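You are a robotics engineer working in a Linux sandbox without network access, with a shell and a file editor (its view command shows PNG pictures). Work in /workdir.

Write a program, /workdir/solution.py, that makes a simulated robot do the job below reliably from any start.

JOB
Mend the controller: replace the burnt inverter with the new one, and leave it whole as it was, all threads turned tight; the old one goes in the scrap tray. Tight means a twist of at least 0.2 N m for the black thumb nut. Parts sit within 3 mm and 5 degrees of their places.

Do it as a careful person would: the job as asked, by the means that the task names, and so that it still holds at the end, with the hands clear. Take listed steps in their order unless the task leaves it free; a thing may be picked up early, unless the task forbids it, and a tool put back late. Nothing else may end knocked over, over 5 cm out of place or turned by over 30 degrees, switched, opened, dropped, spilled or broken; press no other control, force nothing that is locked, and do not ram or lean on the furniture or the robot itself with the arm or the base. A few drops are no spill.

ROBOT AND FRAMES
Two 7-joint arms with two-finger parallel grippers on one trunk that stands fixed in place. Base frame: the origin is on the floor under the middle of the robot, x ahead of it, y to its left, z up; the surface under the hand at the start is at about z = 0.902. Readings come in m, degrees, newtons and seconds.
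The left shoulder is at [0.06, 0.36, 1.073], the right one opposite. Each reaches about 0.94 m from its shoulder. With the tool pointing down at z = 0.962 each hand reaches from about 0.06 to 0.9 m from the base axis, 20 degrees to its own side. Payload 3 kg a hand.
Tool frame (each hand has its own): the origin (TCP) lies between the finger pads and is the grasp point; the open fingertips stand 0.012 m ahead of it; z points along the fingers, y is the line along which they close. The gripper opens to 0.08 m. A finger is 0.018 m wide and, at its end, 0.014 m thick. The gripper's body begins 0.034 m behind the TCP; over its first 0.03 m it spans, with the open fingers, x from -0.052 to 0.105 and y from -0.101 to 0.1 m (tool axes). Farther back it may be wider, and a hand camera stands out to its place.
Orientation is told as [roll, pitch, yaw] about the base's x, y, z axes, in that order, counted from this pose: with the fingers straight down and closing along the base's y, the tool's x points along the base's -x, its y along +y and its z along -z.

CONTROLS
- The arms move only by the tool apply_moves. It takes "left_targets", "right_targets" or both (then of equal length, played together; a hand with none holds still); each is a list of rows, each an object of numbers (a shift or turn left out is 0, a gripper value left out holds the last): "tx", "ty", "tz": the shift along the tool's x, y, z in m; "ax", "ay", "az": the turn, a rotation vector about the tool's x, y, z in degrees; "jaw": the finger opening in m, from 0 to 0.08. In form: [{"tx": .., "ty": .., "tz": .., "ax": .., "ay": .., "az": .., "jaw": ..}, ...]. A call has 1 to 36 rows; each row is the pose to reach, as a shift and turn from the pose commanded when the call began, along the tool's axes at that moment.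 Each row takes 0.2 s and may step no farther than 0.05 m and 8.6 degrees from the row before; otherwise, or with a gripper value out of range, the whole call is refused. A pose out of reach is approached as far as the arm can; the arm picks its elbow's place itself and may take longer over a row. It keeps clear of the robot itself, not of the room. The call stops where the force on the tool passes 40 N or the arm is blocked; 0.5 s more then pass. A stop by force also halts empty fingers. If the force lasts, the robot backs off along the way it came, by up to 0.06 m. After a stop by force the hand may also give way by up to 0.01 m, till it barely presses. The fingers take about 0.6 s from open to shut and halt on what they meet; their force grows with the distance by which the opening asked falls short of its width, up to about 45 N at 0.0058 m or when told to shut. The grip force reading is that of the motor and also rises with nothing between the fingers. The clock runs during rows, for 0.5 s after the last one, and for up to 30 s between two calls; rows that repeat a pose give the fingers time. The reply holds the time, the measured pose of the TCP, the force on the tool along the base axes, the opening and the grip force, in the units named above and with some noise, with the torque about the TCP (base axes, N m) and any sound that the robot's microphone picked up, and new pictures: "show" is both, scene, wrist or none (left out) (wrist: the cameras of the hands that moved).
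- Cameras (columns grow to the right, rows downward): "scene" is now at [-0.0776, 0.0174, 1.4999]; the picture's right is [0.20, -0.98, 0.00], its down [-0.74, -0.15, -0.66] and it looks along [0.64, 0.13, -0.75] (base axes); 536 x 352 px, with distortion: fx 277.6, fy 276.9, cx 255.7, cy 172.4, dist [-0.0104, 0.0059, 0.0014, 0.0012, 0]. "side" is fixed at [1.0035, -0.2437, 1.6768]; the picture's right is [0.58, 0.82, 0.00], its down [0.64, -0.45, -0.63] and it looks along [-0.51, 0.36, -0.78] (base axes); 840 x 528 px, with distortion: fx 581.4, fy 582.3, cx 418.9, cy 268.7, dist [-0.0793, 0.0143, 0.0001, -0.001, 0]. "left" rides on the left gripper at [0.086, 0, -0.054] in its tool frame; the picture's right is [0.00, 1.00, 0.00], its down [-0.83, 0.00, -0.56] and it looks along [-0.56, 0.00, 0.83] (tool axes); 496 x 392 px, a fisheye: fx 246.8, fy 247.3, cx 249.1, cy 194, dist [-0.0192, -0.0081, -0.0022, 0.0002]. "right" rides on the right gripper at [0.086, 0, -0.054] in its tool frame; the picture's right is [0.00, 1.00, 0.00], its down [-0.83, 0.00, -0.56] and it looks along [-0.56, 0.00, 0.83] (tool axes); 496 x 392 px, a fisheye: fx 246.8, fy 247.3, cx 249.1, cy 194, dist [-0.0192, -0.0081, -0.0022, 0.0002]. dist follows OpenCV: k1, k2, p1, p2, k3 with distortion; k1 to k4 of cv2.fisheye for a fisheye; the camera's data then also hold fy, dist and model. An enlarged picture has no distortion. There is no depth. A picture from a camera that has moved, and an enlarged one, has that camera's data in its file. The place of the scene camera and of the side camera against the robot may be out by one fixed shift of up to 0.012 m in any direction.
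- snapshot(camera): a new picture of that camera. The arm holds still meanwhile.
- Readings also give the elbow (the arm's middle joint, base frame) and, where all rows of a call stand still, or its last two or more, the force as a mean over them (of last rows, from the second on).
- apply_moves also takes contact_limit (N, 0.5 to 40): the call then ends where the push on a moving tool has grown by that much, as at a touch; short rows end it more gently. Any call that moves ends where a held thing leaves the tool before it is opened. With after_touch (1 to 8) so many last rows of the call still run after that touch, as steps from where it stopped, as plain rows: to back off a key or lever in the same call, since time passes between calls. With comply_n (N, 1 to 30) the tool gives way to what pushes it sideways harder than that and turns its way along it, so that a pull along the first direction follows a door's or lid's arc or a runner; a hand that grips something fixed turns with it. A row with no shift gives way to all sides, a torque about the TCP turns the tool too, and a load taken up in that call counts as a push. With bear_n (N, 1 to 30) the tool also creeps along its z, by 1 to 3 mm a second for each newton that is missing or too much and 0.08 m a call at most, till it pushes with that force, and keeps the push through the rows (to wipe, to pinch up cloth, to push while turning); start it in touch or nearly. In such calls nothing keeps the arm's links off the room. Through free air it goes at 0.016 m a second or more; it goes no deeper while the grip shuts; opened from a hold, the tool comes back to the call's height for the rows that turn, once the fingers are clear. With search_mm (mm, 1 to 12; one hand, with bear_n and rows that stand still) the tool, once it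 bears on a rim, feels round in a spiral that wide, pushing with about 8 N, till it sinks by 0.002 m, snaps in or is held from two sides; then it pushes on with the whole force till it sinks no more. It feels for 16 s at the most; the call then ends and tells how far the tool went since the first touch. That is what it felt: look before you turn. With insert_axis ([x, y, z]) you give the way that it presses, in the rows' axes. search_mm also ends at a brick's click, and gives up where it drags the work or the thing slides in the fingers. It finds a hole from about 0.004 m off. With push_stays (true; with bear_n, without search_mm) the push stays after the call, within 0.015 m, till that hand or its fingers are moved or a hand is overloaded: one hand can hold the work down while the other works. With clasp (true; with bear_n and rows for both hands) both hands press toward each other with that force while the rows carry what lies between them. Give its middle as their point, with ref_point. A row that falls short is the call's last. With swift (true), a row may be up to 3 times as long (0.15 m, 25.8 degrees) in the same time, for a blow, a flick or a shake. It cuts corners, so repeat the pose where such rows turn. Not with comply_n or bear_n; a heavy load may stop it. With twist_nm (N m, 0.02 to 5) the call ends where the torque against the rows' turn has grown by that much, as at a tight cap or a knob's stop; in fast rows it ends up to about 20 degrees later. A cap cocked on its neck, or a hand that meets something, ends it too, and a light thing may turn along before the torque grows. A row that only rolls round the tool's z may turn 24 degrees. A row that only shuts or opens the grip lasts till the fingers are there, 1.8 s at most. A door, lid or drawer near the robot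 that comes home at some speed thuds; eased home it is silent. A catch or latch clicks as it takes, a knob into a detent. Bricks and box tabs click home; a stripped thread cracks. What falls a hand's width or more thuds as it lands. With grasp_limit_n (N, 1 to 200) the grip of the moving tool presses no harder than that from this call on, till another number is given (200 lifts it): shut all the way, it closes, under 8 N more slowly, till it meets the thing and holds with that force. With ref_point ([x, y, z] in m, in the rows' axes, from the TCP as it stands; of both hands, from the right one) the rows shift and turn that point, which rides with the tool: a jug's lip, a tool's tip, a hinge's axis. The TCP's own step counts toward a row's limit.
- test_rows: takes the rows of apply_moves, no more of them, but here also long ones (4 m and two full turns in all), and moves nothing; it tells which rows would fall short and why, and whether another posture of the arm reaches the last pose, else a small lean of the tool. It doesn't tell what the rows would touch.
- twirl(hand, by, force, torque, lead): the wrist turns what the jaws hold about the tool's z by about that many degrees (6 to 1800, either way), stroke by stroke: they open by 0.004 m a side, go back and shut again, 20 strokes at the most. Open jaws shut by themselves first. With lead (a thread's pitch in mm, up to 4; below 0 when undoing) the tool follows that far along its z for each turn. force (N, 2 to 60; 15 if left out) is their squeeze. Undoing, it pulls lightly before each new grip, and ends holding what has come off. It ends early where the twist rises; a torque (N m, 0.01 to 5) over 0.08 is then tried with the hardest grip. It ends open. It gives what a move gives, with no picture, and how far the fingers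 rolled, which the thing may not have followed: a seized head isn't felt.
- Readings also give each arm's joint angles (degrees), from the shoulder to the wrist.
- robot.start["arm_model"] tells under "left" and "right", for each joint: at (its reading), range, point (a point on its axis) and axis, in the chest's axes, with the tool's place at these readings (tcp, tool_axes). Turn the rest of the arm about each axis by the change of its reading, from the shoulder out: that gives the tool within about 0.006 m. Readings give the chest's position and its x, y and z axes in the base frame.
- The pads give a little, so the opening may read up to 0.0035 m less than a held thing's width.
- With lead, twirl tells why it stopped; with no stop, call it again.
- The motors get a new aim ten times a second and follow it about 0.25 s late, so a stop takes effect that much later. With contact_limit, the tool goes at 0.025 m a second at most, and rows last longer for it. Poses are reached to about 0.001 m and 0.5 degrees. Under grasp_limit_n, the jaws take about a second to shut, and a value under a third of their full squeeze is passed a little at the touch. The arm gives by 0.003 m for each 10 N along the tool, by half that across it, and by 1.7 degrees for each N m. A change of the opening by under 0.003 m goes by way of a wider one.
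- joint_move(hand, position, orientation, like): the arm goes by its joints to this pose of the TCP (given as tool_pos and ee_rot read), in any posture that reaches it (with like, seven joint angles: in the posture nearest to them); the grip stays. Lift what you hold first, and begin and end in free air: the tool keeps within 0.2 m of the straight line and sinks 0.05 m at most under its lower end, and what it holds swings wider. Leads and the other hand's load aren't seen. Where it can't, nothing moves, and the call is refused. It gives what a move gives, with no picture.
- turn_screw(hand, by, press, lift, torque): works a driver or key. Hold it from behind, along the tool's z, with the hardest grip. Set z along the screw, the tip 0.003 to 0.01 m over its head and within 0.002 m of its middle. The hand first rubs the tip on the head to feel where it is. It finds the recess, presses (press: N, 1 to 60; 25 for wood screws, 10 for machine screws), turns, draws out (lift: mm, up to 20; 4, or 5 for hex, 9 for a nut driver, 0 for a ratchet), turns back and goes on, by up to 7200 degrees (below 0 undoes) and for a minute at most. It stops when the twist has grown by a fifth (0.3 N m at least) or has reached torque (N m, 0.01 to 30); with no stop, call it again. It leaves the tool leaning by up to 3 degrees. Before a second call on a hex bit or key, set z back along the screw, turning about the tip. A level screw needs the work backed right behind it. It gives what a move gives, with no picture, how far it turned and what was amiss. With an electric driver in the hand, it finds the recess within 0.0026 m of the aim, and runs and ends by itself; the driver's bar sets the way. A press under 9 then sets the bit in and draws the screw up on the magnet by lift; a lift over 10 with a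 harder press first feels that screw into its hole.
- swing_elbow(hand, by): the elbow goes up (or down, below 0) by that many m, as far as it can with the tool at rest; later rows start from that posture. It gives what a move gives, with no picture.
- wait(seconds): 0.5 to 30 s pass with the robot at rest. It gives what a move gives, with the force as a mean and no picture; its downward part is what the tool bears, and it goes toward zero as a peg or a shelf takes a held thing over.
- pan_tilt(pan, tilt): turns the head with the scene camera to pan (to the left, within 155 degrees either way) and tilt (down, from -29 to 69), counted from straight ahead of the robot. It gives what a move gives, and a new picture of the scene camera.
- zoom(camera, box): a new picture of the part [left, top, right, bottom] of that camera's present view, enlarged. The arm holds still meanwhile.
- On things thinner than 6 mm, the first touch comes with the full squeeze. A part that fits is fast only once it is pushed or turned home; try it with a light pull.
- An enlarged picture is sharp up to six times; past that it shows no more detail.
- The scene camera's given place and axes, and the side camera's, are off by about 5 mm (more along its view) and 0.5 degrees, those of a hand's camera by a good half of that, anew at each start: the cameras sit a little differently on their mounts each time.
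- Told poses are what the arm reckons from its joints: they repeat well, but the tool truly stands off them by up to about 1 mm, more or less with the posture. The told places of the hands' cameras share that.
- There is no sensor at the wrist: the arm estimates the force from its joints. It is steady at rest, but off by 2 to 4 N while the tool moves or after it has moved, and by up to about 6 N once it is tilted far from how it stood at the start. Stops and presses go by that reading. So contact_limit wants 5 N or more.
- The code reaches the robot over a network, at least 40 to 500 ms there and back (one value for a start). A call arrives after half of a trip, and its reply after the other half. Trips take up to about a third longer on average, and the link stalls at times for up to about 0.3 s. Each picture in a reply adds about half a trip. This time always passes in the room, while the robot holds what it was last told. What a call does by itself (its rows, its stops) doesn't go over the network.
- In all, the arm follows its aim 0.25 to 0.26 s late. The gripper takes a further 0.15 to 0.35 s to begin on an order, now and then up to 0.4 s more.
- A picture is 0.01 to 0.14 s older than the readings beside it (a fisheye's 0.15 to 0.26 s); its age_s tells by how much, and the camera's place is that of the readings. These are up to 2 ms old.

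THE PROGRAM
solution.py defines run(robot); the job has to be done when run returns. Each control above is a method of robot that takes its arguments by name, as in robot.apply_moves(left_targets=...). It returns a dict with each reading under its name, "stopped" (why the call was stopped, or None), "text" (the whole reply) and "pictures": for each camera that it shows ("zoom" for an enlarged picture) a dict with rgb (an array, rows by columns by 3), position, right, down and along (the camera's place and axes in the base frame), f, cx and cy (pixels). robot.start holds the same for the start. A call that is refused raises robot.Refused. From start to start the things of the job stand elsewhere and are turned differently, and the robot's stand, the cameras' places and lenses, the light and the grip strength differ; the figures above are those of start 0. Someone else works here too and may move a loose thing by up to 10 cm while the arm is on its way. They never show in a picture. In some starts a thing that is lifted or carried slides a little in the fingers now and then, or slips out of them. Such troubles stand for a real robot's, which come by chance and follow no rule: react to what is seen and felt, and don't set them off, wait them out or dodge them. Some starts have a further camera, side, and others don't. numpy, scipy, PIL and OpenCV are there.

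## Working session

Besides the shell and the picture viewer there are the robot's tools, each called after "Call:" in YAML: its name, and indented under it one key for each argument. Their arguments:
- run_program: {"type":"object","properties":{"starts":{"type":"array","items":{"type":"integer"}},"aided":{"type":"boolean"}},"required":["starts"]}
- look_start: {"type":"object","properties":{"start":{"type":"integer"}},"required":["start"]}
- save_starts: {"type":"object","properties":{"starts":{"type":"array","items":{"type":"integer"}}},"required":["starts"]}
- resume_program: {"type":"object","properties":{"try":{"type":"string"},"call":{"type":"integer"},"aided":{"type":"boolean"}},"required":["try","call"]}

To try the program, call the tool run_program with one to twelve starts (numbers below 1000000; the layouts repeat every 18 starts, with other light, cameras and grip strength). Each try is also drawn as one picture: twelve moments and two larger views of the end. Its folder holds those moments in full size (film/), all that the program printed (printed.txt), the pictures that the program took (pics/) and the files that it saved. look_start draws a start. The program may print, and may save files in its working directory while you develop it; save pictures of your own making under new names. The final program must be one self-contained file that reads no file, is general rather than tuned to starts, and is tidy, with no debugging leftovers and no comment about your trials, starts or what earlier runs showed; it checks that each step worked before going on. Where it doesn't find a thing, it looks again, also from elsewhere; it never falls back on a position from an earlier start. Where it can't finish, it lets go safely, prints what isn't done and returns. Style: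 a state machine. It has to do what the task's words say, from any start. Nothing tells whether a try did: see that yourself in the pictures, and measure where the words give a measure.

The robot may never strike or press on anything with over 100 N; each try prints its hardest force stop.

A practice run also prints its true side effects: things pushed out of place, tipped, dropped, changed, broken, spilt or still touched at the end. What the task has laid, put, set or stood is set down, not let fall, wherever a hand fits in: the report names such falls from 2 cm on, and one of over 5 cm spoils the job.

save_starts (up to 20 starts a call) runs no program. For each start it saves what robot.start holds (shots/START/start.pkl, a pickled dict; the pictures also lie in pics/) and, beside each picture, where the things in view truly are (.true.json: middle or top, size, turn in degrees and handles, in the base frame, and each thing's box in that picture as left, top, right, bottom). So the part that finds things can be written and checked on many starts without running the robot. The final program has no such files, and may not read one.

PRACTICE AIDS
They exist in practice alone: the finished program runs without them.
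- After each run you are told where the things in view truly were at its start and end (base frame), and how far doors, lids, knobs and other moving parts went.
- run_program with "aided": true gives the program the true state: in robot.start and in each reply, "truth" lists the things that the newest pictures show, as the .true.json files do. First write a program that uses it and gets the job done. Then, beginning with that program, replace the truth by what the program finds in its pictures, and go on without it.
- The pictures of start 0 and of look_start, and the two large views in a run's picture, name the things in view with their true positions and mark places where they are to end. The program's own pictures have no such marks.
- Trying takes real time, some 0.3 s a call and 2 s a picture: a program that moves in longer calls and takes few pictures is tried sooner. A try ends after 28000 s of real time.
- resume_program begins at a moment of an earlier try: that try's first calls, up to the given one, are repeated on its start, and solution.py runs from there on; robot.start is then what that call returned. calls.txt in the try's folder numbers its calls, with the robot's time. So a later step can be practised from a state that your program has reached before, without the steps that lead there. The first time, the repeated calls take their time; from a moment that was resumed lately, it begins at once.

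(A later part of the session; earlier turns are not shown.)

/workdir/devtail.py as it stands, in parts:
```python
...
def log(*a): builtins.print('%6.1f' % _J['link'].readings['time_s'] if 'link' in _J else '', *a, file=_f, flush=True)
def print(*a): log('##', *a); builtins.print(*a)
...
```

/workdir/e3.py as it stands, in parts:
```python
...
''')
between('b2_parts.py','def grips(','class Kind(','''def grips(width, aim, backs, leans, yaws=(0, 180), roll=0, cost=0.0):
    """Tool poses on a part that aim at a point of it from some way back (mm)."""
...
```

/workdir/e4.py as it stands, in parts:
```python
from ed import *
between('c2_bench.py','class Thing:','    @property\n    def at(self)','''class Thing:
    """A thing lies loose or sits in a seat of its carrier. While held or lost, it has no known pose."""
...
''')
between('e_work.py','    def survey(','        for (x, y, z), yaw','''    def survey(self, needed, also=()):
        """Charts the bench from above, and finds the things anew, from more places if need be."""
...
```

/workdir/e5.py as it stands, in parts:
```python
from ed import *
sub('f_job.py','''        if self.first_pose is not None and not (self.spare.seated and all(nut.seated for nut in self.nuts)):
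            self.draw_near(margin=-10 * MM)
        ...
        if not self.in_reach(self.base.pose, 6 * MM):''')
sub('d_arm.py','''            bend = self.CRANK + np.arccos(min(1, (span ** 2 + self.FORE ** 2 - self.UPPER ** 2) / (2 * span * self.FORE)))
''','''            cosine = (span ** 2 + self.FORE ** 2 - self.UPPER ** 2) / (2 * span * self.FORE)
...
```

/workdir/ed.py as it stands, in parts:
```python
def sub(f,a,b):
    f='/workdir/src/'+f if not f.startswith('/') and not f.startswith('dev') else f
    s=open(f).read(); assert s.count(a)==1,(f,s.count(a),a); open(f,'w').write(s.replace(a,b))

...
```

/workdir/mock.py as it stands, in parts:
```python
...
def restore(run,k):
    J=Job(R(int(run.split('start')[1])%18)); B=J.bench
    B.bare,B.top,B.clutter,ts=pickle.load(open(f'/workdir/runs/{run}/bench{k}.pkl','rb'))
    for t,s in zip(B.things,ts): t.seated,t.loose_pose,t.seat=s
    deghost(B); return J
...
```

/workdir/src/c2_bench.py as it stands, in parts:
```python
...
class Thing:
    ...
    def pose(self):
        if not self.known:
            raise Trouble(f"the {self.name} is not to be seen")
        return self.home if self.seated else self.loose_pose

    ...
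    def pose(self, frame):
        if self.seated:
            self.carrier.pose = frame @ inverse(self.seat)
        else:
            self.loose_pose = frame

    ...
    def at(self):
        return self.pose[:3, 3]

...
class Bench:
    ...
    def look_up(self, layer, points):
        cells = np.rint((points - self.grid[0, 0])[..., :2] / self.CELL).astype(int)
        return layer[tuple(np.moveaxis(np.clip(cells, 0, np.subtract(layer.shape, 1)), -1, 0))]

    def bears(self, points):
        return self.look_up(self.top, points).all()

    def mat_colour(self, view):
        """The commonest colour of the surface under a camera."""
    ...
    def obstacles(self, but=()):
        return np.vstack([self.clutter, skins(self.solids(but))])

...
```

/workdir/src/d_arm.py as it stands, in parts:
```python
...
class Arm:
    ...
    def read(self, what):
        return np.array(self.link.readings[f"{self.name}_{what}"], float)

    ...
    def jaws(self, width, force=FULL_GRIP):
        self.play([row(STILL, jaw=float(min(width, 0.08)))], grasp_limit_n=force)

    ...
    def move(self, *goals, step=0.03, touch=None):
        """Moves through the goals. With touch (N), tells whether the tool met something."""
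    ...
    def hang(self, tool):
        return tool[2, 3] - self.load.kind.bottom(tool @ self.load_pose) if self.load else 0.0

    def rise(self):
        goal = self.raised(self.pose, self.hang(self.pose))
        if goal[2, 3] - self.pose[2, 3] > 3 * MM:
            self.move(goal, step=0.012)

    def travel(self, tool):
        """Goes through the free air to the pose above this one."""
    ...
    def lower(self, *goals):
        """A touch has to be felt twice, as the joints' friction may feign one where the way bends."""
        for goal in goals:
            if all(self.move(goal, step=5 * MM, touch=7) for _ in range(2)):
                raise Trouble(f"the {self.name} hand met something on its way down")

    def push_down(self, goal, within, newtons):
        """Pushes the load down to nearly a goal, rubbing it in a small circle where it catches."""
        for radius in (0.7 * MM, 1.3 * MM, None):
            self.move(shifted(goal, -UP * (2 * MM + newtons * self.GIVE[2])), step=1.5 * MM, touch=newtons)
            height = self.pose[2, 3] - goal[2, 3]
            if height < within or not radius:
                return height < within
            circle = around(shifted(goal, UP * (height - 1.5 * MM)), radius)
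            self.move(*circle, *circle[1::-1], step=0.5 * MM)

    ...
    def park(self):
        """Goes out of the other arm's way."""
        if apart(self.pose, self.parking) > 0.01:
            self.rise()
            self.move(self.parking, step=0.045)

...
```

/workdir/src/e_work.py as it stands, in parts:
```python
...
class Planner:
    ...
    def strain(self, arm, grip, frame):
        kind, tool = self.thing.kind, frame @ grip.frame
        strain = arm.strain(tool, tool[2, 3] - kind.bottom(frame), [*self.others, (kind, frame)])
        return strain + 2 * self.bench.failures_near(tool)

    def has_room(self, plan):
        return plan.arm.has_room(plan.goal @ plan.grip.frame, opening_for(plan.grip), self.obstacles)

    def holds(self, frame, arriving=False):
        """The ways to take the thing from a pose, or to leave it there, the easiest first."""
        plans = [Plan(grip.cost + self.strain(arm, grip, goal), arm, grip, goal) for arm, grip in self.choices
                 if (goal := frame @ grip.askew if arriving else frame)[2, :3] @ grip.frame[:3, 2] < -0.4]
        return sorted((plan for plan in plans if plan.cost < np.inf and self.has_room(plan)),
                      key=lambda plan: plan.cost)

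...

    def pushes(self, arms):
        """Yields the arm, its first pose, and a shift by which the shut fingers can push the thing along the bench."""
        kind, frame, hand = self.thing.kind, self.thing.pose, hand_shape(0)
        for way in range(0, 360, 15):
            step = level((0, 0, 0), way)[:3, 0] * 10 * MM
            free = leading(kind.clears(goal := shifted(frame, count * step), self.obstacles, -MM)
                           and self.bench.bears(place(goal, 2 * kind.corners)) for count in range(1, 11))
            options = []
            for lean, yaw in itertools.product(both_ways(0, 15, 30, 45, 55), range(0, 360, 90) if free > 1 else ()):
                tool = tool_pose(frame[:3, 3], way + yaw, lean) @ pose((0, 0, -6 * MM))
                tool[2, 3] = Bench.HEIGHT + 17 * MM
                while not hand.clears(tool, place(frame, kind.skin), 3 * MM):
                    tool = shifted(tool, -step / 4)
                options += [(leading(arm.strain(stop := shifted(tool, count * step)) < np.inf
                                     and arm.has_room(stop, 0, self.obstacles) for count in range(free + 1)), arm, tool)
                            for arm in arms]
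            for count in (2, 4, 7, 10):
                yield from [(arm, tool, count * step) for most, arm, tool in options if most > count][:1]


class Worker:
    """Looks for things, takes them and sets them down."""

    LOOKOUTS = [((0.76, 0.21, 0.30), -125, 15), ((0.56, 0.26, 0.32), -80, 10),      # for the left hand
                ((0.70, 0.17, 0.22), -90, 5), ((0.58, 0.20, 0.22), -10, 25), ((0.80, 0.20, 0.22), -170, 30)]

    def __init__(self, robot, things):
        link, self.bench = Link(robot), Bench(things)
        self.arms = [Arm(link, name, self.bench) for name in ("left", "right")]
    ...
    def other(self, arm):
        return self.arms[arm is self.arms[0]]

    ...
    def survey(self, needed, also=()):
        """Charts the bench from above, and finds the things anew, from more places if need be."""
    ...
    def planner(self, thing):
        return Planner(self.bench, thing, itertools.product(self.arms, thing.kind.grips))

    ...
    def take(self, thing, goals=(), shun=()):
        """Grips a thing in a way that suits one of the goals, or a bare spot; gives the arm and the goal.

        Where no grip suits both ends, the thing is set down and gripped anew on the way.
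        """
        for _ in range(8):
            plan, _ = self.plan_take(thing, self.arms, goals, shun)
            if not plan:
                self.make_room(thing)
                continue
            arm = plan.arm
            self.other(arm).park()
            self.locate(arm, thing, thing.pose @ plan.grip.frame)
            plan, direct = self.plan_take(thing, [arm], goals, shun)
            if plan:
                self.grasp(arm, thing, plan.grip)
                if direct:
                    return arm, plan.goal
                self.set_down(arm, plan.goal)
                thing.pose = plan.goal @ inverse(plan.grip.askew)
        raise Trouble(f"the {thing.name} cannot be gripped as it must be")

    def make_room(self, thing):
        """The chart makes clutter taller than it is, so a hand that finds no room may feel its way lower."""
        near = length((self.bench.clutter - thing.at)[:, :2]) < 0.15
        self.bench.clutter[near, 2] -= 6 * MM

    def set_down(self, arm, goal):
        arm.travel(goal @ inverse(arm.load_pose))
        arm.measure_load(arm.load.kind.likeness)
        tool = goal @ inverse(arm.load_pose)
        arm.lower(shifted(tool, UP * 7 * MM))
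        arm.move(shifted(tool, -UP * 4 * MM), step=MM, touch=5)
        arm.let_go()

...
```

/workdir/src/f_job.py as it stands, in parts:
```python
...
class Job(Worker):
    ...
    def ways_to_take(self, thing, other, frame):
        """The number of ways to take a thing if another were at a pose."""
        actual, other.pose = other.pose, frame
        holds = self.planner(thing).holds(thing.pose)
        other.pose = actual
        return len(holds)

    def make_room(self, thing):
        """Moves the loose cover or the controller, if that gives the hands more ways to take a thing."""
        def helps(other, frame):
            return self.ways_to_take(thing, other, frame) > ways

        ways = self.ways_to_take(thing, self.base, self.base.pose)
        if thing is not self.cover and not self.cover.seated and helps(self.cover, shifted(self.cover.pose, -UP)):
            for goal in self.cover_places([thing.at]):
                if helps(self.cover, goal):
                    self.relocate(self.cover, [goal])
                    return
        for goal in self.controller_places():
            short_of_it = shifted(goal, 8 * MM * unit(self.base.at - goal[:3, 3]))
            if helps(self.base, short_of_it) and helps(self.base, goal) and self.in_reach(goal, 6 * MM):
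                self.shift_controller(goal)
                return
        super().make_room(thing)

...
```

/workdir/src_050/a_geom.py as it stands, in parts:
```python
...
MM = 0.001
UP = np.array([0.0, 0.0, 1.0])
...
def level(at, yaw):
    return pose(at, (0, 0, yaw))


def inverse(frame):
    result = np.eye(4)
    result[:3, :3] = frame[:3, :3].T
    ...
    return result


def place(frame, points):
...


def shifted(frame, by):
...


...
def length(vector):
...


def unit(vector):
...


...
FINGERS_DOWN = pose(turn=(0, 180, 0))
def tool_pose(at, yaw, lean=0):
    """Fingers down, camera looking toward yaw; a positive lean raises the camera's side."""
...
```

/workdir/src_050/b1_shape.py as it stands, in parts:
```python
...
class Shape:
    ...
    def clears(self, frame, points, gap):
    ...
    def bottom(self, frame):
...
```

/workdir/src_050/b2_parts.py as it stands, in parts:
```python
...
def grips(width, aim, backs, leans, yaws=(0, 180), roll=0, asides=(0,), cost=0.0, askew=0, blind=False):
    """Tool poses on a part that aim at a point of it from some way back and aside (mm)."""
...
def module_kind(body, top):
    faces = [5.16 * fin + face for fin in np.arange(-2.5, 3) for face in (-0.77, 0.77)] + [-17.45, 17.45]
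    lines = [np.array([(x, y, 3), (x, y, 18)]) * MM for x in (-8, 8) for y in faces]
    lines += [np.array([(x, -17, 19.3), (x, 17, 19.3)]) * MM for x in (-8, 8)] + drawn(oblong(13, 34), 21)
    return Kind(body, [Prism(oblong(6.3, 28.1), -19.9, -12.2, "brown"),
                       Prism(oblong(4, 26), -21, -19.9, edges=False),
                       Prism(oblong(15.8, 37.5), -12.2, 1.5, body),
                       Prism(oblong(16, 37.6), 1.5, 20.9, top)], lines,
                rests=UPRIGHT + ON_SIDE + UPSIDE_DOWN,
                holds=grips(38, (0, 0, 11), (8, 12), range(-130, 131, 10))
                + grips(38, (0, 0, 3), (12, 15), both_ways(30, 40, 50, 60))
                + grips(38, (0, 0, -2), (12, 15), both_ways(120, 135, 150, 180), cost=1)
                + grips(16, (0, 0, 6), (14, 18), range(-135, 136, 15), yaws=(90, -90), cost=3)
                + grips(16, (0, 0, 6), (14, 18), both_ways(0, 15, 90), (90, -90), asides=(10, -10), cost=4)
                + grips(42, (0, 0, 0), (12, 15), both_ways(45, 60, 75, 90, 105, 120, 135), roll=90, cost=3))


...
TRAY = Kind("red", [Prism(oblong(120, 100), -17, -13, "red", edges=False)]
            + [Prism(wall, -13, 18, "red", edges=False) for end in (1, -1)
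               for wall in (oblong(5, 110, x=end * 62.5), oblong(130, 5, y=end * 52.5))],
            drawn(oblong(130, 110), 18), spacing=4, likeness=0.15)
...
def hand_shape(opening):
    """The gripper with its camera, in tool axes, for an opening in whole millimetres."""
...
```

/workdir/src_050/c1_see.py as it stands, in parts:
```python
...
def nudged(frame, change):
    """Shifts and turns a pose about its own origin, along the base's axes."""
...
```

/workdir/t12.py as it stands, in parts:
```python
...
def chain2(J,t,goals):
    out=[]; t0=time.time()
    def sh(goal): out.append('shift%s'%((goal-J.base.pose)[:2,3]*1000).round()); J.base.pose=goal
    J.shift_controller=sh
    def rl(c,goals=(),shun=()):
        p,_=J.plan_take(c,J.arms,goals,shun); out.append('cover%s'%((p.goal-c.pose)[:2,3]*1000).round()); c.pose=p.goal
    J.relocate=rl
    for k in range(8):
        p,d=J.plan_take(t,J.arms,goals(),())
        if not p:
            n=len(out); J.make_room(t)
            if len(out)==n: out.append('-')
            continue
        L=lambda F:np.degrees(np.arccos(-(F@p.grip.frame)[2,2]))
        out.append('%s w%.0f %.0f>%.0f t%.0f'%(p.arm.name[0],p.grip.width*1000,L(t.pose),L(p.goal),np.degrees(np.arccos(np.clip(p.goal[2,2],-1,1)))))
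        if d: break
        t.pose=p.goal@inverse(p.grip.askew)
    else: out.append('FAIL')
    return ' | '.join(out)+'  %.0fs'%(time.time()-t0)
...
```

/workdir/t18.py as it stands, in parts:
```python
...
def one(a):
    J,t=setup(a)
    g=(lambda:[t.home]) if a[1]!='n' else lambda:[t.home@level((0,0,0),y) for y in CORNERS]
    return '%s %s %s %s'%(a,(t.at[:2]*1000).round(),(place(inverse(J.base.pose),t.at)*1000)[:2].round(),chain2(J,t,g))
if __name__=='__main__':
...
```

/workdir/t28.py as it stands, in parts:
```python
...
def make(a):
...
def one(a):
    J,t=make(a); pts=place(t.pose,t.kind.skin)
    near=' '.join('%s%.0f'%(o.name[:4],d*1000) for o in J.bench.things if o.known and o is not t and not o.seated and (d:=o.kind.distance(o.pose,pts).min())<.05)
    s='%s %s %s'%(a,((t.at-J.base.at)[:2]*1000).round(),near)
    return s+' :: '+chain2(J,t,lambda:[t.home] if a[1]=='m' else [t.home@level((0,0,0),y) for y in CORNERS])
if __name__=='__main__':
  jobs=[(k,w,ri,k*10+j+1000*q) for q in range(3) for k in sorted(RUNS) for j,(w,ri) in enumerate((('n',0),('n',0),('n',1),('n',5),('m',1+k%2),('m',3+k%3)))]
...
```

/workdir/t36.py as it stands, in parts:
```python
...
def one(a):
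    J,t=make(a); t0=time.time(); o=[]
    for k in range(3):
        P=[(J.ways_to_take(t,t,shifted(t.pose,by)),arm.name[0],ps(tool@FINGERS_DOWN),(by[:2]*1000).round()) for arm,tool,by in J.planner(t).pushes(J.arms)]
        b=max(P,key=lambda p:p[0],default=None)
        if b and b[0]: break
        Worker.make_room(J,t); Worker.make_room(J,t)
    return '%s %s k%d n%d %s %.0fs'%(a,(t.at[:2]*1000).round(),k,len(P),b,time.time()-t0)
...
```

```bash
cd /workdir && export OMP_NUM_THREADS=1 && python - <<'E'
from ed import sub
s=open('src/e_work.py').read()
a=s[s.index('    def pushes'):s.index('class Worker')]
sub('e_work.py',a,'''    def drags(self, arms):
        """Yields an arm, its pose with the shut fingers on the thing, and a shift by which it can drag that."""
        kind, frame = self.thing.kind, self.thing.pose
        top = frame[:3, 3] + UP * kind.hang(-frame)
        tools = [tool_pose(top, yaw, lean) @ pose(np.array([-10 * np.sign(lean), 0, -11]) * MM)
                 for lean in both_ways(0, 15, 30, 45) for yaw in range(0, 360, 15)]

        def works(arm, tool):
            return arm.strain(tool) < np.inf and arm.has_room(tool, 0, self.obstacles)

        starts = [(arm, tool) for tool in tools for arm in arms if works(arm, tool)]
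        for way in range(0, 360, 15):
            left = starts
            for count in range(1, 11):
                shift = level((0, 0, 0), way)[:3, 0] * count * 10 * MM
                goal = shifted(frame, shift)
                if not (kind.clears(goal, self.obstacles, -MM) and self.bench.bears(place(goal, 2 * kind.corners))):
                    break
                left = [(arm, tool) for arm, tool in left if works(arm, shifted(tool, shift))]
                if left and count % 2 == 0:
                    yield *left[0], shift


''')
E
./build.sh; sed -i 's/\.pushes(/.drags(/' t36.py; python - <<'E'
from t12 import *
for lean in (30,-30):
    T=tool_pose((0,0,0),0,lean)@pose(np.array([-10*np.sign(lean),0,-11])*MM); print(hand_shape(0).bottom(T))
E
python t36.py v/mc2.txt
```

```text
1946 solution.py
-0.009999999999999997
-0.014636551984287004
(4, 'n', 5, 43) [834. -57.] k2 n0 None 0s
(5, 'n', 5, 53) [696.   8.] k2 n0 None 1s
(7, 'n', 5, 73) [ 799. -112.] k2 n0 None 0s
(7, 'm', 2, 74) [851.  82.] k2 n0 None 0s
(13, 'n', 1, 132) [673. -50.] k0 n33 (6, 'r', '(673.4 -50.1 938.1 y30.0 t0.0)', array([ 26., -97.])) 3s
(14, 'm', 1, 144) [833.  45.] k2 n21 (0, 'l', '(820.9 48.0 926.0 y165.0 t15.0)', array([14., 14.])) 4s
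(14, 'm', 5, 145) [ 911. -104.] k0 n54 (2, 'r', '(897.6 -108.1 948.4 y-165.0 t30.0)', array([-10.,  39.])) 1s
(2, 'n', 5, 1023) [ 722. -136.] k0 n22 (6, 'r', '(722.4 -135.8 927.0 y90.0 t0.0)', array([60.,  0.])) 1s
(6, 'm', 3, 1065) [760. -73.] k0 n67 (18, 'r', '(760.4 -73.5 950.6 y0.0 t0.0)', array([-14.,  14.])) 5s
(7, 'n', 1, 1072) [703. 124.] k0 n65 (28, 'l', '(702.9 123.7 938.1 y0.0 t0.0)', array([-100.,    0.])) 6s
(7, 'm', 2, 1074) [877. -21.] k2 n6 (0, 'r', '(863.5 -25.0 922.5 y-165.0 t30.0)', array([ -0., -20.])) 1s
(8, 'n', 5, 1083) [835.  83.] k2 n0 None 0s
(9, 'm', 2, 1094) [ 765. -222.] k2 n7 (0, 'r', '(765.4 -222.2 929.0 y75.0 t0.0)', array([20.,  0.])) 2s
(10, 'n', 1, 1102) [711. -32.] k0 n50 (7, 'l', '(711.3 -31.7 938.1 y180.0 t0.0)', array([40., 69.])) 3s
(13, 'n', 5, 1133) [725. -89.] k0 n49 (20, 'l', '(714.6 -95.2 924.0 y-150.0 t15.0)', array([-87., -50.])) 3s
(13, 'm', 2, 1134) [879.  75.] k2 n0 None 0s
(14, 'n', 5, 1143) [812.  80.] k2 n0 None 0s
(14, 'm', 1, 1144) [788.   5.] k0 n6 (4, 'r', '(788.0 -9.2 922.5 y-90.0 t30.0)', array([ 14., -14.])) 0s
(15, 'm', 3, 1155) [740. -34.] k0 n18 (8, 'l', '(728.3 -30.5 947.6 y-15.0 t15.0)', array([28., 28.])) 2s
(17, 'm', 2, 1174) [ 654. -102.] k0 n17 (4, 'l', '(654.1 -101.6 929.0 y0.0 t0.0)', array([-20.,   0.])) 3s
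(2, 'm', 5, 2025) [ 706. -131.] k0 n51 (14, 'r', '(706.1 -131.1 954.9 y0.0 t0.0)', array([77., 21.])) 6s
(6, 'n', 5, 2063) [701. -85.] k2 n0 None 1s
(9, 'n', 5, 2093) [ 824. -224.] k2 n0 None 0s
(12, 'n', 5, 2123) [668. -65.] k2 n0 None 1s
(13, 'n', 0, 2131) [781. -76.] k2 n0 None 0s
(13, 'n', 5, 2133) [804. -68.] k2 n2 (0, 'r', '(804.0 -81.0 924.0 y-90.0 t15.0)', array([-20.,   0.])) 1s
(14, 'm', 1, 2144) [845. 178.] k1 n14 (2, 'l', '(832.7 174.7 926.0 y-165.0 t15.0)', array([-26.,  97.])) 1s
(16, 'n', 1, 2162) [584. 155.] k0 n34 (13, 'l', '(583.9 155.3 938.1 y-30.0 t0.0)', array([-57., -57.])) 3s
```

```bash
cd /workdir && export OMP_NUM_THREADS=1 && sed -i 's/\[-10 \* np.sign(lean), 0, -11\]/[10 * np.sign(lean), 0, -11]/' src/e_work.py && ./build.sh && python t36.py v/mc2.txt; cat > t37.py <<'E'
from t12 import *
J=restore('053_start326',6); t=J.spare; t0=time.time()
P=list(J.planner(t).drags(J.arms)); print(time.time()-t0)
for arm,tool,by in P:
    if n:=J.ways_to_take(t,t,shifted(t.pose,by)): print(arm.name[0],ps(tool@FINGERS_DOWN),(by*1000).round(),n)
print(time.time()-t0)
E
python t37.py
```

```text
1946 solution.py
(4, 'n', 5, 43) [834. -57.] k2 n5 (0, 'r', '(837.1 -58.3 930.5 y150.0 t30.0)', array([ -0., -20.])) 1s
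(5, 'n', 5, 53) [696.   8.] k2 n5 (0, 'r', '(696.3 15.1 929.2 y90.0 t15.0)', array([19.,  5.])) 1s
(7, 'n', 5, 73) [ 799. -112.] k2 n3 (0, 'r', '(799.5 -104.9 929.2 y-90.0 t15.0)', array([-19.,   5.])) 1s
(7, 'm', 2, 74) [851.  82.] k2 n0 None 0s
(13, 'n', 1, 132) [673. -50.] k0 n32 (6, 'r', '(673.4 -50.1 938.1 y30.0 t0.0)', array([ 26., -97.])) 3s
(14, 'm', 1, 144) [833.  45.] k0 n37 (3, 'l', '(835.7 43.2 932.5 y150.0 t30.0)', array([  5., -19.])) 1s
(14, 'm', 5, 145) [ 911. -104.] k0 n23 (2, 'r', '(910.6 -104.2 958.7 y165.0 t45.0)', array([-10.,  39.])) 0s
(2, 'n', 5, 1023) [ 722. -136.] k0 n44 (6, 'r', '(722.4 -135.8 927.0 y90.0 t0.0)', array([60.,  0.])) 2s
(6, 'm', 3, 1065) [760. -73.] k0 n70 (18, 'r', '(760.4 -73.5 950.6 y0.0 t0.0)', array([-14.,  14.])) 6s
(7, 'n', 1, 1072) [703. 124.] k0 n65 (28, 'l', '(702.9 123.7 938.1 y0.0 t0.0)', array([-100.,    0.])) 7s
(7, 'm', 2, 1074) [877. -21.] k2 n0 None 0s
(8, 'n', 5, 1083) [835.  83.] k2 n0 None 0s
(9, 'm', 2, 1094) [ 765. -222.] k2 n7 (0, 'r', '(765.4 -222.2 929.0 y75.0 t0.0)', array([20.,  0.])) 2s
(10, 'n', 1, 1102) [711. -32.] k0 n58 (7, 'l', '(711.3 -31.7 938.1 y180.0 t0.0)', array([40., 69.])) 4s
(13, 'n', 5, 1133) [725. -89.] k2 n0 None 1s
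(13, 'm', 2, 1134) [879.  75.] k2 n0 None 0s
(14, 'n', 5, 1143) [812.  80.] k2 n0 None 0s
(14, 'm', 1, 1144) [788.   5.] k0 n40 (16, 'r', '(788.0 8.1 932.5 y-90.0 t30.0)', array([-71., -71.])) 2s
(15, 'm', 3, 1155) [740. -34.] k0 n36 (12, 'l', '(746.3 -37.1 952.8 y150.0 t15.0)', array([57., 57.])) 3s
(17, 'm', 2, 1174) [ 654. -102.] k0 n17 (4, 'l', '(654.1 -101.6 929.0 y0.0 t0.0)', array([-20.,   0.])) 3s
(2, 'm', 5, 2025) [ 706. -131.] k0 n51 (14, 'r', '(706.1 -131.1 954.9 y0.0 t0.0)', array([77., 21.])) 7s
(6, 'n', 5, 2063) [701. -85.] k0 n29 (8, 'r', '(702.7 -78.4 929.2 y75.0 t15.0)', array([-100.,    0.])) 1s
(9, 'n', 5, 2093) [ 824. -224.] k0 n43 (1, 'r', '(823.6 -220.7 930.5 y-90.0 t30.0)', array([-5., 19.])) 1s
(12, 'n', 5, 2123) [668. -65.] k2 n0 None 1s
(13, 'n', 0, 2131) [781. -76.] k2 n4 (0, 'r', '(781.5 -73.0 930.5 y-90.0 t30.0)', array([20.,  0.])) 2s
(13, 'n', 5, 2133) [804. -68.] k2 n13 (0, 'r', '(804.0 -69.2 930.8 y-90.0 t45.0)', array([20.,  0.])) 1s
(14, 'm', 1, 2144) [845. 178.] k2 n7 (0, 'l', '(847.1 180.1 932.5 y-135.0 t30.0)', array([-10.,  17.])) 1s
(16, 'n', 1, 2162) [584. 155.] k0 n35 (13, 'l', '(583.9 155.3 938.1 y-30.0 t0.0)', array([-57., -57.])) 3s
0.37201642990112305
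r (843.6 -7.2 932.3 y45.0 t30.0) [-30.  52.   0.] 1
r (843.6 -7.2 932.3 y45.0 t30.0) [-28.  28.   0.] 1
r (843.6 -7.2 932.3 y45.0 t30.0) [-20.   0.   0.] 2
r (843.6 -7.2 932.3 y45.0 t30.0) [-19.  -5.   0.] 2
r (843.6 -7.2 932.3 y45.0 t30.0) [-17. -10.   0.] 2
r (841.0 -10.0 932.6 y-120.0 t45.0) [-35. -20.   0.] 4
r (843.6 -7.2 932.3 y45.0 t30.0) [-14. -14.   0.] 2
r (841.0 -10.0 932.6 y-120.0 t45.0) [-28. -28.   0.] 6
r (841.0 -10.0 932.6 y-120.0 t45.0) [-42. -42.   0.] 2
r (843.6 -7.2 932.3 y45.0 t30.0) [-10. -17.   0.] 2
r (841.0 -10.0 932.6 y-120.0 t45.0) [-20. -35.   0.] 2
r (841.0 -10.0 932.6 y-120.0 t45.0) [-30. -52.   0.] 3
r (844.1 -7.8 932.3 y30.0 t30.0) [ -5. -19.   0.] 2
r (841.0 -10.0 932.6 y-120.0 t45.0) [-10. -39.   0.] 2
r (841.0 -10.0 932.6 y-120.0 t45.0) [-16. -58.   0.] 6
r (844.1 -7.8 932.3 y30.0 t30.0) [ -0. -40.   0.] 2
r (841.0 -10.0 932.6 y-120.0 t45.0) [ -0. -60.   0.] 2
r (841.0 -10.0 932.6 y-120.0 t45.0) [ -0. -80.   0.] 2
r (841.0 -10.0 932.6 y-120.0 t45.0) [  -0. -100.    0.] 4
r (841.0 -10.0 932.6 y-120.0 t45.0) [ 16. -58.   0.] 1
r (841.0 -10.0 932.6 y-120.0 t45.0) [ 21. -77.   0.] 3
r (841.0 -10.0 932.6 y-120.0 t45.0) [ 26. -97.   0.] 3
1.633544921875
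```

```bash
cd /workdir && export OMP_NUM_THREADS=1 && python - <<'E'
from ed import sub
sub('e_work.py','''    def set_down(self, arm, goal):''','''    def drag(self, thing, arm, tool, shift):
        """Presses the shut fingers on a thing and draws it along the bench."""
        self.other(arm).park()
        arm.jaws(0)
        arm.travel(tool)
        arm.touch_down(tool)
        pressing = shifted(arm.pose, -UP * 2.5 * MM)
        arm.move(pressing, shifted(pressing, shift), step=3 * MM, touch=25)
        arm.rise()
        thing.pose = shifted(thing.pose, shift)
        self.survey([thing])

    def set_down(self, arm, goal):''')
sub('e_work.py','''        tool = goal @ inverse(arm.load_pose)
        arm.lower(shifted(tool, UP * 7 * MM))
        arm.move(shifted(tool, -UP * 4 * MM), step=MM, touch=5)
''','''        arm.touch_down(goal @ inverse(arm.load_pose))
''')
sub('d_arm.py','''    def push_down(self''','''    def touch_down(self, tool):
        self.lower(shifted(tool, UP * 7 * MM))
        self.move(shifted(tool, -UP * 4 * MM), step=MM, touch=5)

    def push_down(self''')
sub('f_job.py','''        ways = self.ways_to_take(thing, self.base, self.base.pose)
''','''        ways = self.ways_to_take(thing, self.base, self.base.pose)
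        drags = [(self.ways_to_take(thing, thing, shifted(thing.pose, shift)), arm, tool, shift)
                 for arm, tool, shift in self.planner(thing).drags(self.arms)]
        more_ways, *drag = max(drags, key=lambda drag: drag[0], default=[0])
        if more_ways > ways:
            self.drag(thing, *drag)
            return
''')
E
./build.sh res326.py
```

```text
1994 solution.py
```

Call:
resume_program:
  try: "050_start326"
  call: 231
  aided: true

```text
start 326: the program ran to its end; ended at 1855 s after 410 calls; force stops 0; side effects: none; picture: runs/054_start326/film.png
truly, at the start (base frame, m): motor controller base middle [0.643, 0.003, 0.95], turned -79.0 degrees; inverter middle [0.822, -0.002, 0.923], turned -25.0 degrees; blue controller cover middle [0.643, 0.003, 0.953], turned -79.0 degrees; black thumb nut middle [0.631, 0.062, 0.987], turned -79.0 degrees; black thumb nut middle [0.654, -0.056, 0.987], turned -79.0 degrees; scrap top [0.71, -0.215, 0.906], turned -90.0 degrees; spares holder middle [0.7, 0.19, 0.909], turned -90.0 degrees; scrap tray middle [0.71, -0.215, 0.919], turned -90.0 degrees; parts scale middle [0.698, -0.45, 0.911], turned -90.0 degrees; safety goggles middle [0.898, 0.15, 0.939], turned -70.0 degrees; parts scale tare button middle [0.612, -0.505, 0.921], slid to -0.0 (shut 0.0, open 0.002); left rework bench drawer middle [0.696, -0.071, 0.778], slid to 0.0 (shut 0.0, open 0.415)
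truly, at the end (base frame, m): motor controller base middle [0.67, -0.018, 0.95], turned -75.0 degrees; inverter middle [0.665, 0.001, 0.949], turned -75.0 degrees; inverter middle [0.157, -0.064, 0.054], turned -21.0 degrees; blue controller cover middle [0.59, -0.26, 0.929], turned -90.0 degrees; black thumb nut middle [0.59, 0.2, 0.909], turned 120.0 degrees; black thumb nut middle [0.559, -0.1, 0.909], turned -30.0 degrees; burnt inverter middle [0.711, -0.195, 0.927], turned -90.0 degrees; scrap top [0.71, -0.215, 0.906], turned -90.0 degrees; parts scale tare button middle [0.612, -0.505, 0.921], slid to -0.0 (shut 0.0, open 0.002); parts scale middle [0.698, -0.45, 0.911], turned -90.0 degrees; scrap tray middle [0.71, -0.215, 0.919], turned -90.0 degrees; spares holder middle [0.7, 0.19, 0.909], turned -90.0 degrees
truly, parts that move: parts scale tare button slides from 0 (shut) to 2 (open) mm: -0 at the start, -0 to -0 on the way, -0 at the end; left rework bench drawer slides from 0 (shut) to 415 (open) mm: 0 at the start, 0 to 0 on the way, 0 at the end
plug the new inverter in: the new inverter slipped out of the fingers
plug the new inverter in: the right arm falls short of its goal
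plug the new inverter in: the new inverter slipped out of the fingers
plug the new inverter in: the fingers did not close on the new inverter
Not done: plug the new inverter in; put the cover on; do the nuts up tight; leave the controller in its place
```

```bash
cd /workdir && grep -v -E "calib|settle|changed by as much|n(9|31|1) " runs/054_start326/log.txt | sed -E -e 's/q\[[^]]*\]//' -e 's/ +/ /g' | cut -c1-135 | grep -v -E "NUT|COVER|TRAY|HOLDER|travel|elbow|BASE|STATE|let_go|n6 v1" | sed -n 2,75p
```

```text
 785.6 lower r (840.8 -11.1 940.1 y-119.9 t45.2) w0.0 F[ 0.2 2.1 -2.2]
 789.1 touch False r (841.3 -10.7 932.1 y-119.9 t44.7) w0.0 F[0.3 1.3 3.9] dz 3.0
 793.1 touch False r (813.0 -38.9 926.5 y-120.0 t44.6) w0.0 F[-0.6 3.4 -1.5] dz -3.1
 825.2 fit#49 MODULE n7 v2 (840.8 -11.7 908.6 y151.7 t90.0) like 0.60 err [ 0.82 0.27 -1.43] yaw -28.0 tilt 90
 845.5 lower r (840.2 -12.0 938.5 y-120.0 t45.3) w0.0 F[0.8 1.7 0.3]
 848.6 touch True r (841.4 -12.5 932.2 y-119.9 t44.8) w0.0 F[-1.4 2.8 -0.9] dz 4.8
 852.7 touch False r (806.2 -31.8 929.3 y-119.9 t44.9) w0.0 F[ 0.7 2.2 -0.9] dz -0.4
 884.5 fit#51 MODULE n7 v2 (832.3 -13.1 909.0 y150.7 t90.0) like 0.62 err [ 0.34 -0.09 -0.96] yaw -29.0 tilt 90
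 929.7 fit#53 MODULE n7 v2 (832.1 -13.7 909.4 y151.0 t90.0) like 0.48 err [ 0.08 -0.71 -0.62] yaw -29.0 tilt 90
 939.2 fit#55 MODULE n7 v2 (831.7 -13.6 910.6 y150.7 t90.0) like 0.52 err [-0.27 -0.61 0.6 ] yaw -29.0 tilt 90
 978.9 lower r (827.6 -21.0 919.4 y-119.2 t44.9) w54.8 F[ 0.3 0.9 -2.5]
 980.8 seize r (827.6 -21.1 919.5 y-119.2 t44.9) w41.3 F[ 0. 1. -2.]
 983.4 stop: stopped in row 10 (right hand): the held thing left the tool; the commanded pose is now th
 983.4 ## plug the new inverter in: the new inverter slipped out of the fingers
1038.1 fit#61 MODULE n7 v2 (831.5 -12.8 909.2 y150.1 t90.0) like 0.61 err [ 0.48 0.2 -0.76] yaw -31.0 tilt 90
1109.1 fit#69 MODULE n7 v2 (831.1 -13.4 910.2 y150.1 t90.0) like 0.50 err [ 0.06 -0.37 0.16] yaw -31.0 tilt 90
1142.1 lower r (826.1 -20.2 919.0 y-120.1 t45.2) w55.1 F[ 0.5 0.4 -2.3]
1147.7 seize r (826.8 -20.9 918.7 y-120.2 t45.1) w41.3 F[-0.3 2.5 -0.5]
1159.7 >> right hand out of reach, approached as far as the arm can: row 12 (row 12: the arm would meet the other arm; short by 0.009 m
1159.7 ## plug the new inverter in: the right arm falls short of its goal
1163.4 load True [ 0.48 -0.58 12.87] (551.3 0.8 1019.5 y92.5 t89.7) err [1.31 0.8 0.51] yaw 170.0 tilt 90
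1169.4 lower r (541.5 -1.1 925.7 y-179.7 t42.3) w41.3 F[-1.1 1.1 -3.2]
1172.0 touch True r (540.7 -0.8 920.7 y-179.9 t42.5) w41.3 F[ 0.5 1.1 -0.1] dz 5.5
1181.1 fit#72 MODULE n7 v2 (549.0 -0.5 910.7 y90.9 t89.8) like 0.49 err [-0.03 0.49 0.65] yaw -89.0 tilt 90
1190.8 fit#74 MODULE n7 v2 (549.0 -0.8 910.0 y90.6 t89.8) like 0.47 err [0.04 0.22 0.01] yaw -89.0 tilt 90
1250.0 fit#80 MODULE n7 v2 (549.2 -0.4 909.8 y90.8 t89.8) like 0.62 err [ 0.18 0.6 -0.22] yaw -89.0 tilt 90
1324.8 fit#88 MODULE n7 v2 (549.7 -0.7 909.3 y90.8 t89.8) like 0.55 err [ 0.73 0.3 -0.75] yaw -89.0 tilt 90
1363.0 lower r (549.3 -0.3 922.1 y0.2 t0.7) w55.1 F[-0.1 2.3 0.4]
1368.6 seize r (549.5 -0.6 921.9 y0.7 t0.7) w40.9 F[-0.6 3.1 -1.6]
1374.2 >> heard: thud
1374.2 stop: stopped in row 10 (right hand): the held thing left the tool; the commanded pose is now th
1374.2 ## plug the new inverter in: the new inverter slipped out of the fingers
1375.4 >> heard: thud
1424.6 fit#94 MODULE n7 v2 (580.4 -3.4 909.8 y100.4 t89.8) like 0.02 err [-57.58 -25.39 -39.19] yaw -80.0 tilt 0
1430.6 fit#96 MODULE n7 v2 (645.1 -22.8 947.6 y100.1 t0.0) like 0.21 err [ 7.15 -44.83 -1.35] yaw -80.0 tilt 0
1575.1 fit#137 MODULE n7 v2 (645.2 32.4 960.5 y14.9 t64.1) like 0.26 err [ 7.24 10.38 11.54] yaw -80.0 tilt 0
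1585.1 fit#140 MODULE n7 v2 (642.1 36.4 958.5 y9.8 t78.6) like 0.30 err [ 4.06 14.36 9.53] yaw -80.0 tilt 0
1612.1 lower r (652.5 -56.2 970.8 y100.3 t0.2) w20.8 F[-0.1 2.7 0.1]
1646.5 lower l (634.9 39.3 999.6 y-0.0 t14.9) w0.0 F[0.3 0.2 1.8]
1650.0 touch False l (635.2 39.5 988.1 y-0.1 t15.0) w0.0 F[0. 0.5 2.1] dz -0.2
1655.2 touch False l (576.9 54.8 985.6 y-0.1 t15.0) w0.0 F[-0.2 -1. 0.7] dz 0.0
1683.2 fit#147 MODULE n7 v2 (598.8 56.2 961.1 y15.1 t87.9) like 0.03 err [-66.23 55.16 12.05] yaw -75.0 tilt 0
1693.6 fit#149 MODULE n7 v2 (665.8 1.1 948.1 y105.2 t0.0) like 0.54 err [ 0.77 0.08 -0.87] yaw -75.0 tilt 0
1797.9 fit#183 MODULE n7 v2 (658.0 -26.7 941.4 y20.1 t90.0) like 0.25 err [ -7.01 -27.71 -7.58] yaw -75.0 tilt 0
1806.7 fit#186 MODULE n7 v2 (656.8 -29.0 941.3 y14.6 t84.2) like 0.38 err [ -8.19 -30. -7.72] yaw -75.0 tilt 0
1845.6 lower l (657.1 -29.7 954.8 y-74.8 t21.0) w29.0 F[0.4 0.1 0.4]
1846.8 ## plug the new inverter in: the fingers did not close on the new inverter
1854.8 ## Not done: plug the new inverter in; put the cover on; do the nuts up tight; leave the controller in its place
1854.8 END cpu 549
```

```bash
cd /workdir && export OMP_NUM_THREADS=1 && grep -A3 -E "seize.* w(39|4[0-3])\.[0-9] " runs/*/log.txt | grep -E "seize|held thing" | sed -E -e 's/q\[[^]]*\]//' -e 's/ +/ /g' | cut -c1-120; python - <<'E'
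import glob,re,collections
# slips by grip width and lean
C=collections.defaultdict(lambda:[0,0])
for f in sorted(glob.glob('runs/0[2-5]*/log.txt')):
    cur=None
    for l in open(f):
        m=re.search(r'seize . \((\S+) (\S+) (\S+) y\S+ t(\S+)\).* w([\d.]+) F',l)
        if m:
            w=float(m[5]); w=min((14,16,25,38,42,54,58),key=lambda k:abs(k-.5-w)); cur=(w,int((float(m[4])+7)//15*15), 'low' if float(m[3])<926 else 'high'); C[cur][0]+=1
        elif 'INJ' in l.upper(): cur=None
        elif cur and ('slipped' in l or ('##' in l and 'held thing' in l)): C[cur][1]+=1; cur=None
for k in sorted(C): print(k,C[k])
E
cat inj.py
```

```text
runs/024_start53/log.txt: 918.6 seize l (580.0 149.0 923.5 y-90.2 t30.1) w40.6 F[ 1.8 -0.4 -0.5]
runs/054_start326/log.txt: 980.8 seize r (827.6 -21.1 919.5 y-119.2 t44.9) w41.3 F[ 0. 1. -2.]
runs/054_start326/log.txt- 983.4 stop: stopped in row 10 (right hand): the held thing left the tool; the commanded pose 
runs/054_start326/log.txt:1147.7 seize r (826.8 -20.9 918.7 y-120.2 t45.1) w41.3 F[-0.3 2.5 -0.5]
runs/054_start326/log.txt:1368.6 seize r (549.5 -0.6 921.9 y0.7 t0.7) w40.9 F[-0.6 3.1 -1.6]
runs/054_start326/log.txt-1374.2 stop: stopped in row 10 (right hand): the held thing left the tool; the commanded pose 
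(16, 0, 'high') [1, 0]
(16, 15, 'high') [2, 0]
(16, 30, 'high') [6, 1]
(16, 45, 'high') [6, 0]
(16, 60, 'high') [2, 1]
(25, 0, 'high') [142, 2]
(25, 0, 'low') [118, 3]
(25, 30, 'low') [3, 0]
(25, 45, 'low') [2, 0]
(38, 0, 'high') [40, 0]
(38, 0, 'low') [9, 0]
(38, 15, 'high') [83, 1]
(38, 15, 'low') [11, 0]
(38, 30, 'high') [10, 0]
(38, 30, 'low') [5, 0]
(38, 45, 'high') [1, 0]
(38, 45, 'low') [3, 0]
(42, 0, 'low') [1, 1]
(42, 30, 'low') [1, 0]
(42, 45, 'low') [2, 1]
(54, 30, 'high') [3, 0]
(58, 0, 'high') [118, 8]
(58, 15, 'high') [47, 1]
(58, 30, 'high') [1, 0]
(58, 60, 'high') [2, 0]
def prepare(job):
    rng = np.random.default_rng(int(job.arms[0].lens.rgb.sum()) % 100000); done = set(); S = {}
    def sz(r, a, thing, grip):
        key = (id(thing), job.spare.seated); S.clear()
        if key not in done and rng.random() < .3: S.update(arm=a, n=int(rng.integers(16 if thing is job.burnt else 4, 55)))
        done.add(key)
    _wrap(Arm, 'seize', sz)
    play = Arm.play
    def pl(a, rows, **k):
        if S.get('arm') is a and a.load:
            if S['n'] < len(rows):
                n = S['n']; S.clear()
                if n: play(a, rows[:n], **k)
                log('## INJECT', a.load.name, _ps(a.pose @ a.load_pose))
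                a.link.call('apply_moves', **{a.name + '_targets': [row(STILL, jaw=min(.08, a.width + .012))] * 3})
                return play(a, [row(STILL, jaw=0.0)])
            S['n'] -= len(rows)
        return play(a, rows, **k)
    Arm.play = pl
```

```bash
cd /workdir && export OMP_NUM_THREADS=1 && cp src_050/e_work.py src_050/f_job.py src/ && python - <<'E'
from ed import sub
sub('d_arm.py','''    def touch_down(self, tool):
        self.lower(shifted(tool, UP * 7 * MM))
        self.move(shifted(tool, -UP * 4 * MM), step=MM, touch=5)

''','')
sub('c2_bench.py','''    def bears(self, points):
        return self.look_up(self.top, points).all()

''','')
sub('b2_parts.py','''                + grips(42, (0, 0, 0), (12, 15), both_ways(45, 60, 75, 90, 105, 120, 135), roll=90, cost=3))''',
'''                + [grip for back, lean in ((5.5, 90), (7.5, 75), (10, 60), (12, 45))
                   for grip in grips(42, (0, 0, 0), (back,), both_ways(lean, 180 - lean), roll=90, cost=5)])''')
sub('f_job.py','''            short_of_it = shifted(goal, 8 * MM * unit(self.base.at - goal[:3, 3]))
''','''            back = self.base.at - goal[:3, 3]
            short_of_it = shifted(goal, back * max(0.35, 8 * MM / length(back)))
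''')
sub('e_work.py','''        for _ in range(8):
            plan, _ = self.plan_take''','''        for _ in range(14):
            plan, _ = self.plan_take''')
E
sed -i 's/for k in range(8):/for k in range(14):/' t12.py
./build.sh; cat > t38.py <<'E'
from t28 import *
import t28, builtins
def one(a):
    J,t=make(a); o=[]
    for k in range(2):
        o.append([J.ways_to_take(t,t,nudged(t.pose,(0,0,0,0,0,y))) for y in (0,12,-12,24,-24)])
        for _ in range(4): Worker.make_room(J,t)
    return '%s %s %s'%(a,(t.at[:2]*1000).round(),o)
if __name__=='__main__':
  jobs=[eval(l[:l.index(')')+1]) for l in open(sys.argv[1]) if 'FAIL' in l]
  with Pool(2) as p:
    for l in p.imap(one,jobs): print(l,flush=True)
E
python t38.py v/mc2.txt
```

```text
1919 solution.py
(4, 'n', 5, 43) [834. -57.] [[0, 0, 0, 0, 0], [0, 0, 0, 0, 0]]
(5, 'n', 5, 53) [696.   8.] [[0, 0, 0, 0, 0], [0, 0, 0, 0, 0]]
(7, 'n', 5, 73) [ 799. -112.] [[0, 0, 0, 0, 0], [0, 0, 0, 0, 0]]
(7, 'm', 2, 74) [851.  82.] [[0, 0, 0, 0, 0], [0, 0, 0, 0, 0]]
(13, 'n', 1, 132) [673. -50.] [[0, 0, 2, 0, 2], [0, 0, 2, 0, 2]]
(14, 'm', 1, 144) [833.  45.] [[0, 0, 0, 0, 0], [0, 0, 0, 0, 0]]
(14, 'm', 5, 145) [ 911. -104.] [[0, 0, 0, 0, 0], [0, 0, 0, 0, 0]]
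(2, 'n', 5, 1023) [ 722. -136.] [[0, 0, 0, 0, 0], [0, 0, 0, 0, 0]]
(6, 'm', 3, 1065) [760. -73.] [[0, 0, 2, 0, 6], [0, 0, 2, 0, 6]]
(7, 'n', 1, 1072) [703. 124.] [[0, 0, 0, 0, 0], [0, 0, 0, 0, 0]]
(7, 'm', 2, 1074) [877. -21.] [[0, 0, 0, 0, 0], [0, 0, 0, 0, 0]]
(8, 'n', 5, 1083) [835.  83.] [[0, 0, 0, 0, 0], [0, 0, 0, 0, 0]]
(9, 'm', 2, 1094) [ 765. -222.] [[0, 0, 0, 0, 0], [0, 0, 0, 0, 0]]
(10, 'n', 1, 1102) [711. -32.] [[0, 0, 0, 0, 0], [0, 0, 0, 0, 0]]
(13, 'n', 5, 1133) [725. -89.] [[0, 0, 0, 0, 0], [0, 0, 0, 0, 0]]
(13, 'm', 2, 1134) [879.  75.] [[0, 0, 0, 0, 0], [0, 0, 0, 0, 0]]
(14, 'n', 5, 1143) [812.  80.] [[0, 0, 0, 0, 0], [0, 0, 0, 0, 0]]
(14, 'm', 1, 1144) [788.   5.] [[0, 0, 2, 0, 1], [0, 0, 2, 0, 1]]
(15, 'm', 3, 1155) [740. -34.] [[0, 0, 0, 0, 0], [0, 0, 0, 0, 0]]
(17, 'm', 2, 1174) [ 654. -102.] [[0, 0, 0, 0, 2], [0, 0, 0, 0, 2]]
(2, 'm', 5, 2025) [ 706. -131.] [[0, 0, 0, 0, 8], [0, 0, 0, 0, 8]]
(6, 'n', 5, 2063) [701. -85.] [[0, 0, 0, 0, 0], [0, 0, 0, 0, 0]]
(9, 'n', 5, 2093) [ 824. -224.] [[0, 0, 0, 0, 0], [0, 0, 0, 0, 0]]
(12, 'n', 5, 2123) [668. -65.] [[0, 0, 0, 0, 0], [0, 0, 0, 0, 0]]
(13, 'n', 0, 2131) [781. -76.] [[0, 0, 0, 1, 0], [0, 0, 0, 1, 0]]
(13, 'n', 5, 2133) [804. -68.] [[0, 0, 0, 0, 0], [0, 0, 0, 0, 0]]
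(14, 'm', 1, 2144) [845. 178.] [[0, 0, 0, 0, 0], [0, 0, 0, 0, 0]]
(16, 'n', 1, 2162) [584. 155.] [[0, 0, 0, 1, 0], [0, 0, 0, 1, 0]]
```

```bash
cd /workdir && export OMP_NUM_THREADS=1 && cat > t39.py <<'E'
from t28 import *
def one(a):
    J,t=make(a); o=[]; gone=lambda x:shifted(x.pose,-UP)
    for _ in range(3): Worker.make_room(J,t)
    for x in (J.tray,J.base,J.cover,J.holder,*J.nuts):
        if x is not t and not x.seated and x.known and (n:=J.ways_to_take(t,x,gone(x))): o.append('%s:%d'%(x.name[:5],n))
    b0,t0=J.burnt.pose,J.tray.pose
    best=(0,)
    for span in (.02,.04):
      for way in range(0,360,45):
        d=level((0,0,0),way)[:3,0]*span
        if TRAY.clears(shifted(t0,d),J.bench.obstacles(but=[J.tray,J.burnt]),.002):
            J.burnt.pose=shifted(b0,d); best=max(best,(J.ways_to_take(t,J.tray,shifted(t0,d)),-span,way))
    J.burnt.pose=gone(J.burnt); J.tray.pose=gone(J.tray)
    o.append('T+B:%d'%len(J.planner(t).holds(t.pose))); o.append('all:%d'%J.ways_to_take(t,J.base,gone(J.base)))
    return '%s %s %s %s'%(a,(t.at[:2]*1000).round(),' '.join(o),best)
if __name__=='__main__':
  jobs=[eval(l[:l.index(')')+1]) for l in open(sys.argv[1]) if 'FAIL' in l]
  with Pool(2) as p:
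    for l in p.imap(one,jobs): print(l,flush=True)
E
python t39.py v/mc2.txt
```

```text
(4, 'n', 5, 43) [834. -57.] contr:1 T+B:0 all:1 (0, -0.02, 315)
(5, 'n', 5, 53) [696.   8.] T+B:0 all:24 (0, -0.02, 315)
(7, 'n', 5, 73) [ 799. -112.] T+B:0 all:2 (0, -0.02, 315)
(7, 'm', 2, 74) [851.  82.] T+B:0 all:0 (0, -0.02, 315)
(13, 'n', 1, 132) [673. -50.] contr:5 thumb:5 T+B:0 all:5 (0, -0.02, 315)
(14, 'm', 1, 144) [833.  45.] contr:2 T+B:0 all:2 (0, -0.02, 315)
(14, 'm', 5, 145) [ 911. -104.] scrap:1 T+B:2 all:2 (2, -0.04, 270)
(2, 'n', 5, 1023) [ 722. -136.] scrap:2 T+B:6 all:13 (2, -0.04, 315)
(6, 'm', 3, 1065) [760. -73.] scrap:20 T+B:21 all:33 (20, -0.02, 315)
(7, 'n', 1, 1072) [703. 124.] spare:3 T+B:0 all:0 (0, -0.02, 315)
(7, 'm', 2, 1074) [877. -21.] T+B:0 all:0 (0, -0.02, 315)
(8, 'n', 5, 1083) [835.  83.] T+B:0 all:0 (0, -0.02, 315)
(9, 'm', 2, 1094) [ 765. -222.] T+B:0 all:14 (0, -0.02, 315)
(10, 'n', 1, 1102) [711. -32.] scrap:1 T+B:2 all:22 (1, -0.02, 270)
(13, 'n', 5, 1133) [725. -89.] contr:9 T+B:0 all:13 (0, -0.02, 315)
(13, 'm', 2, 1134) [879.  75.] contr:3 T+B:0 all:3 (0, -0.02, 315)
(14, 'n', 5, 1143) [812.  80.] contr:1 T+B:0 all:1 (0, -0.02, 315)
(14, 'm', 1, 1144) [788.   5.] contr:10 T+B:0 all:12 (0, -0.02, 315)
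(15, 'm', 3, 1155) [740. -34.] scrap:4 T+B:5 all:23 (4, -0.02, 315)
(17, 'm', 2, 1174) [ 654. -102.] T+B:0 all:7 (0, -0.02, 315)
(2, 'm', 5, 2025) [ 706. -131.] scrap:7 T+B:13 all:26 (6, -0.04, 315)
(6, 'n', 5, 2063) [701. -85.] T+B:2 all:14 (0, -0.02, 315)
(9, 'n', 5, 2093) [ 824. -224.] T+B:0 all:2 (0, -0.02, 315)
(12, 'n', 5, 2123) [668. -65.] T+B:0 all:23 (0, -0.02, 315)
(13, 'n', 0, 2131) [781. -76.] contr:1 T+B:1 all:32 (0, -0.02, 315)
(13, 'n', 5, 2133) [804. -68.] T+B:0 all:3 (0, -0.02, 315)
(14, 'm', 1, 2144) [845. 178.] T+B:0 all:0 (0, -0.02, 315)
(16, 'n', 1, 2162) [584. 155.] T+B:0 all:0 (0, -0.02, 315)
```

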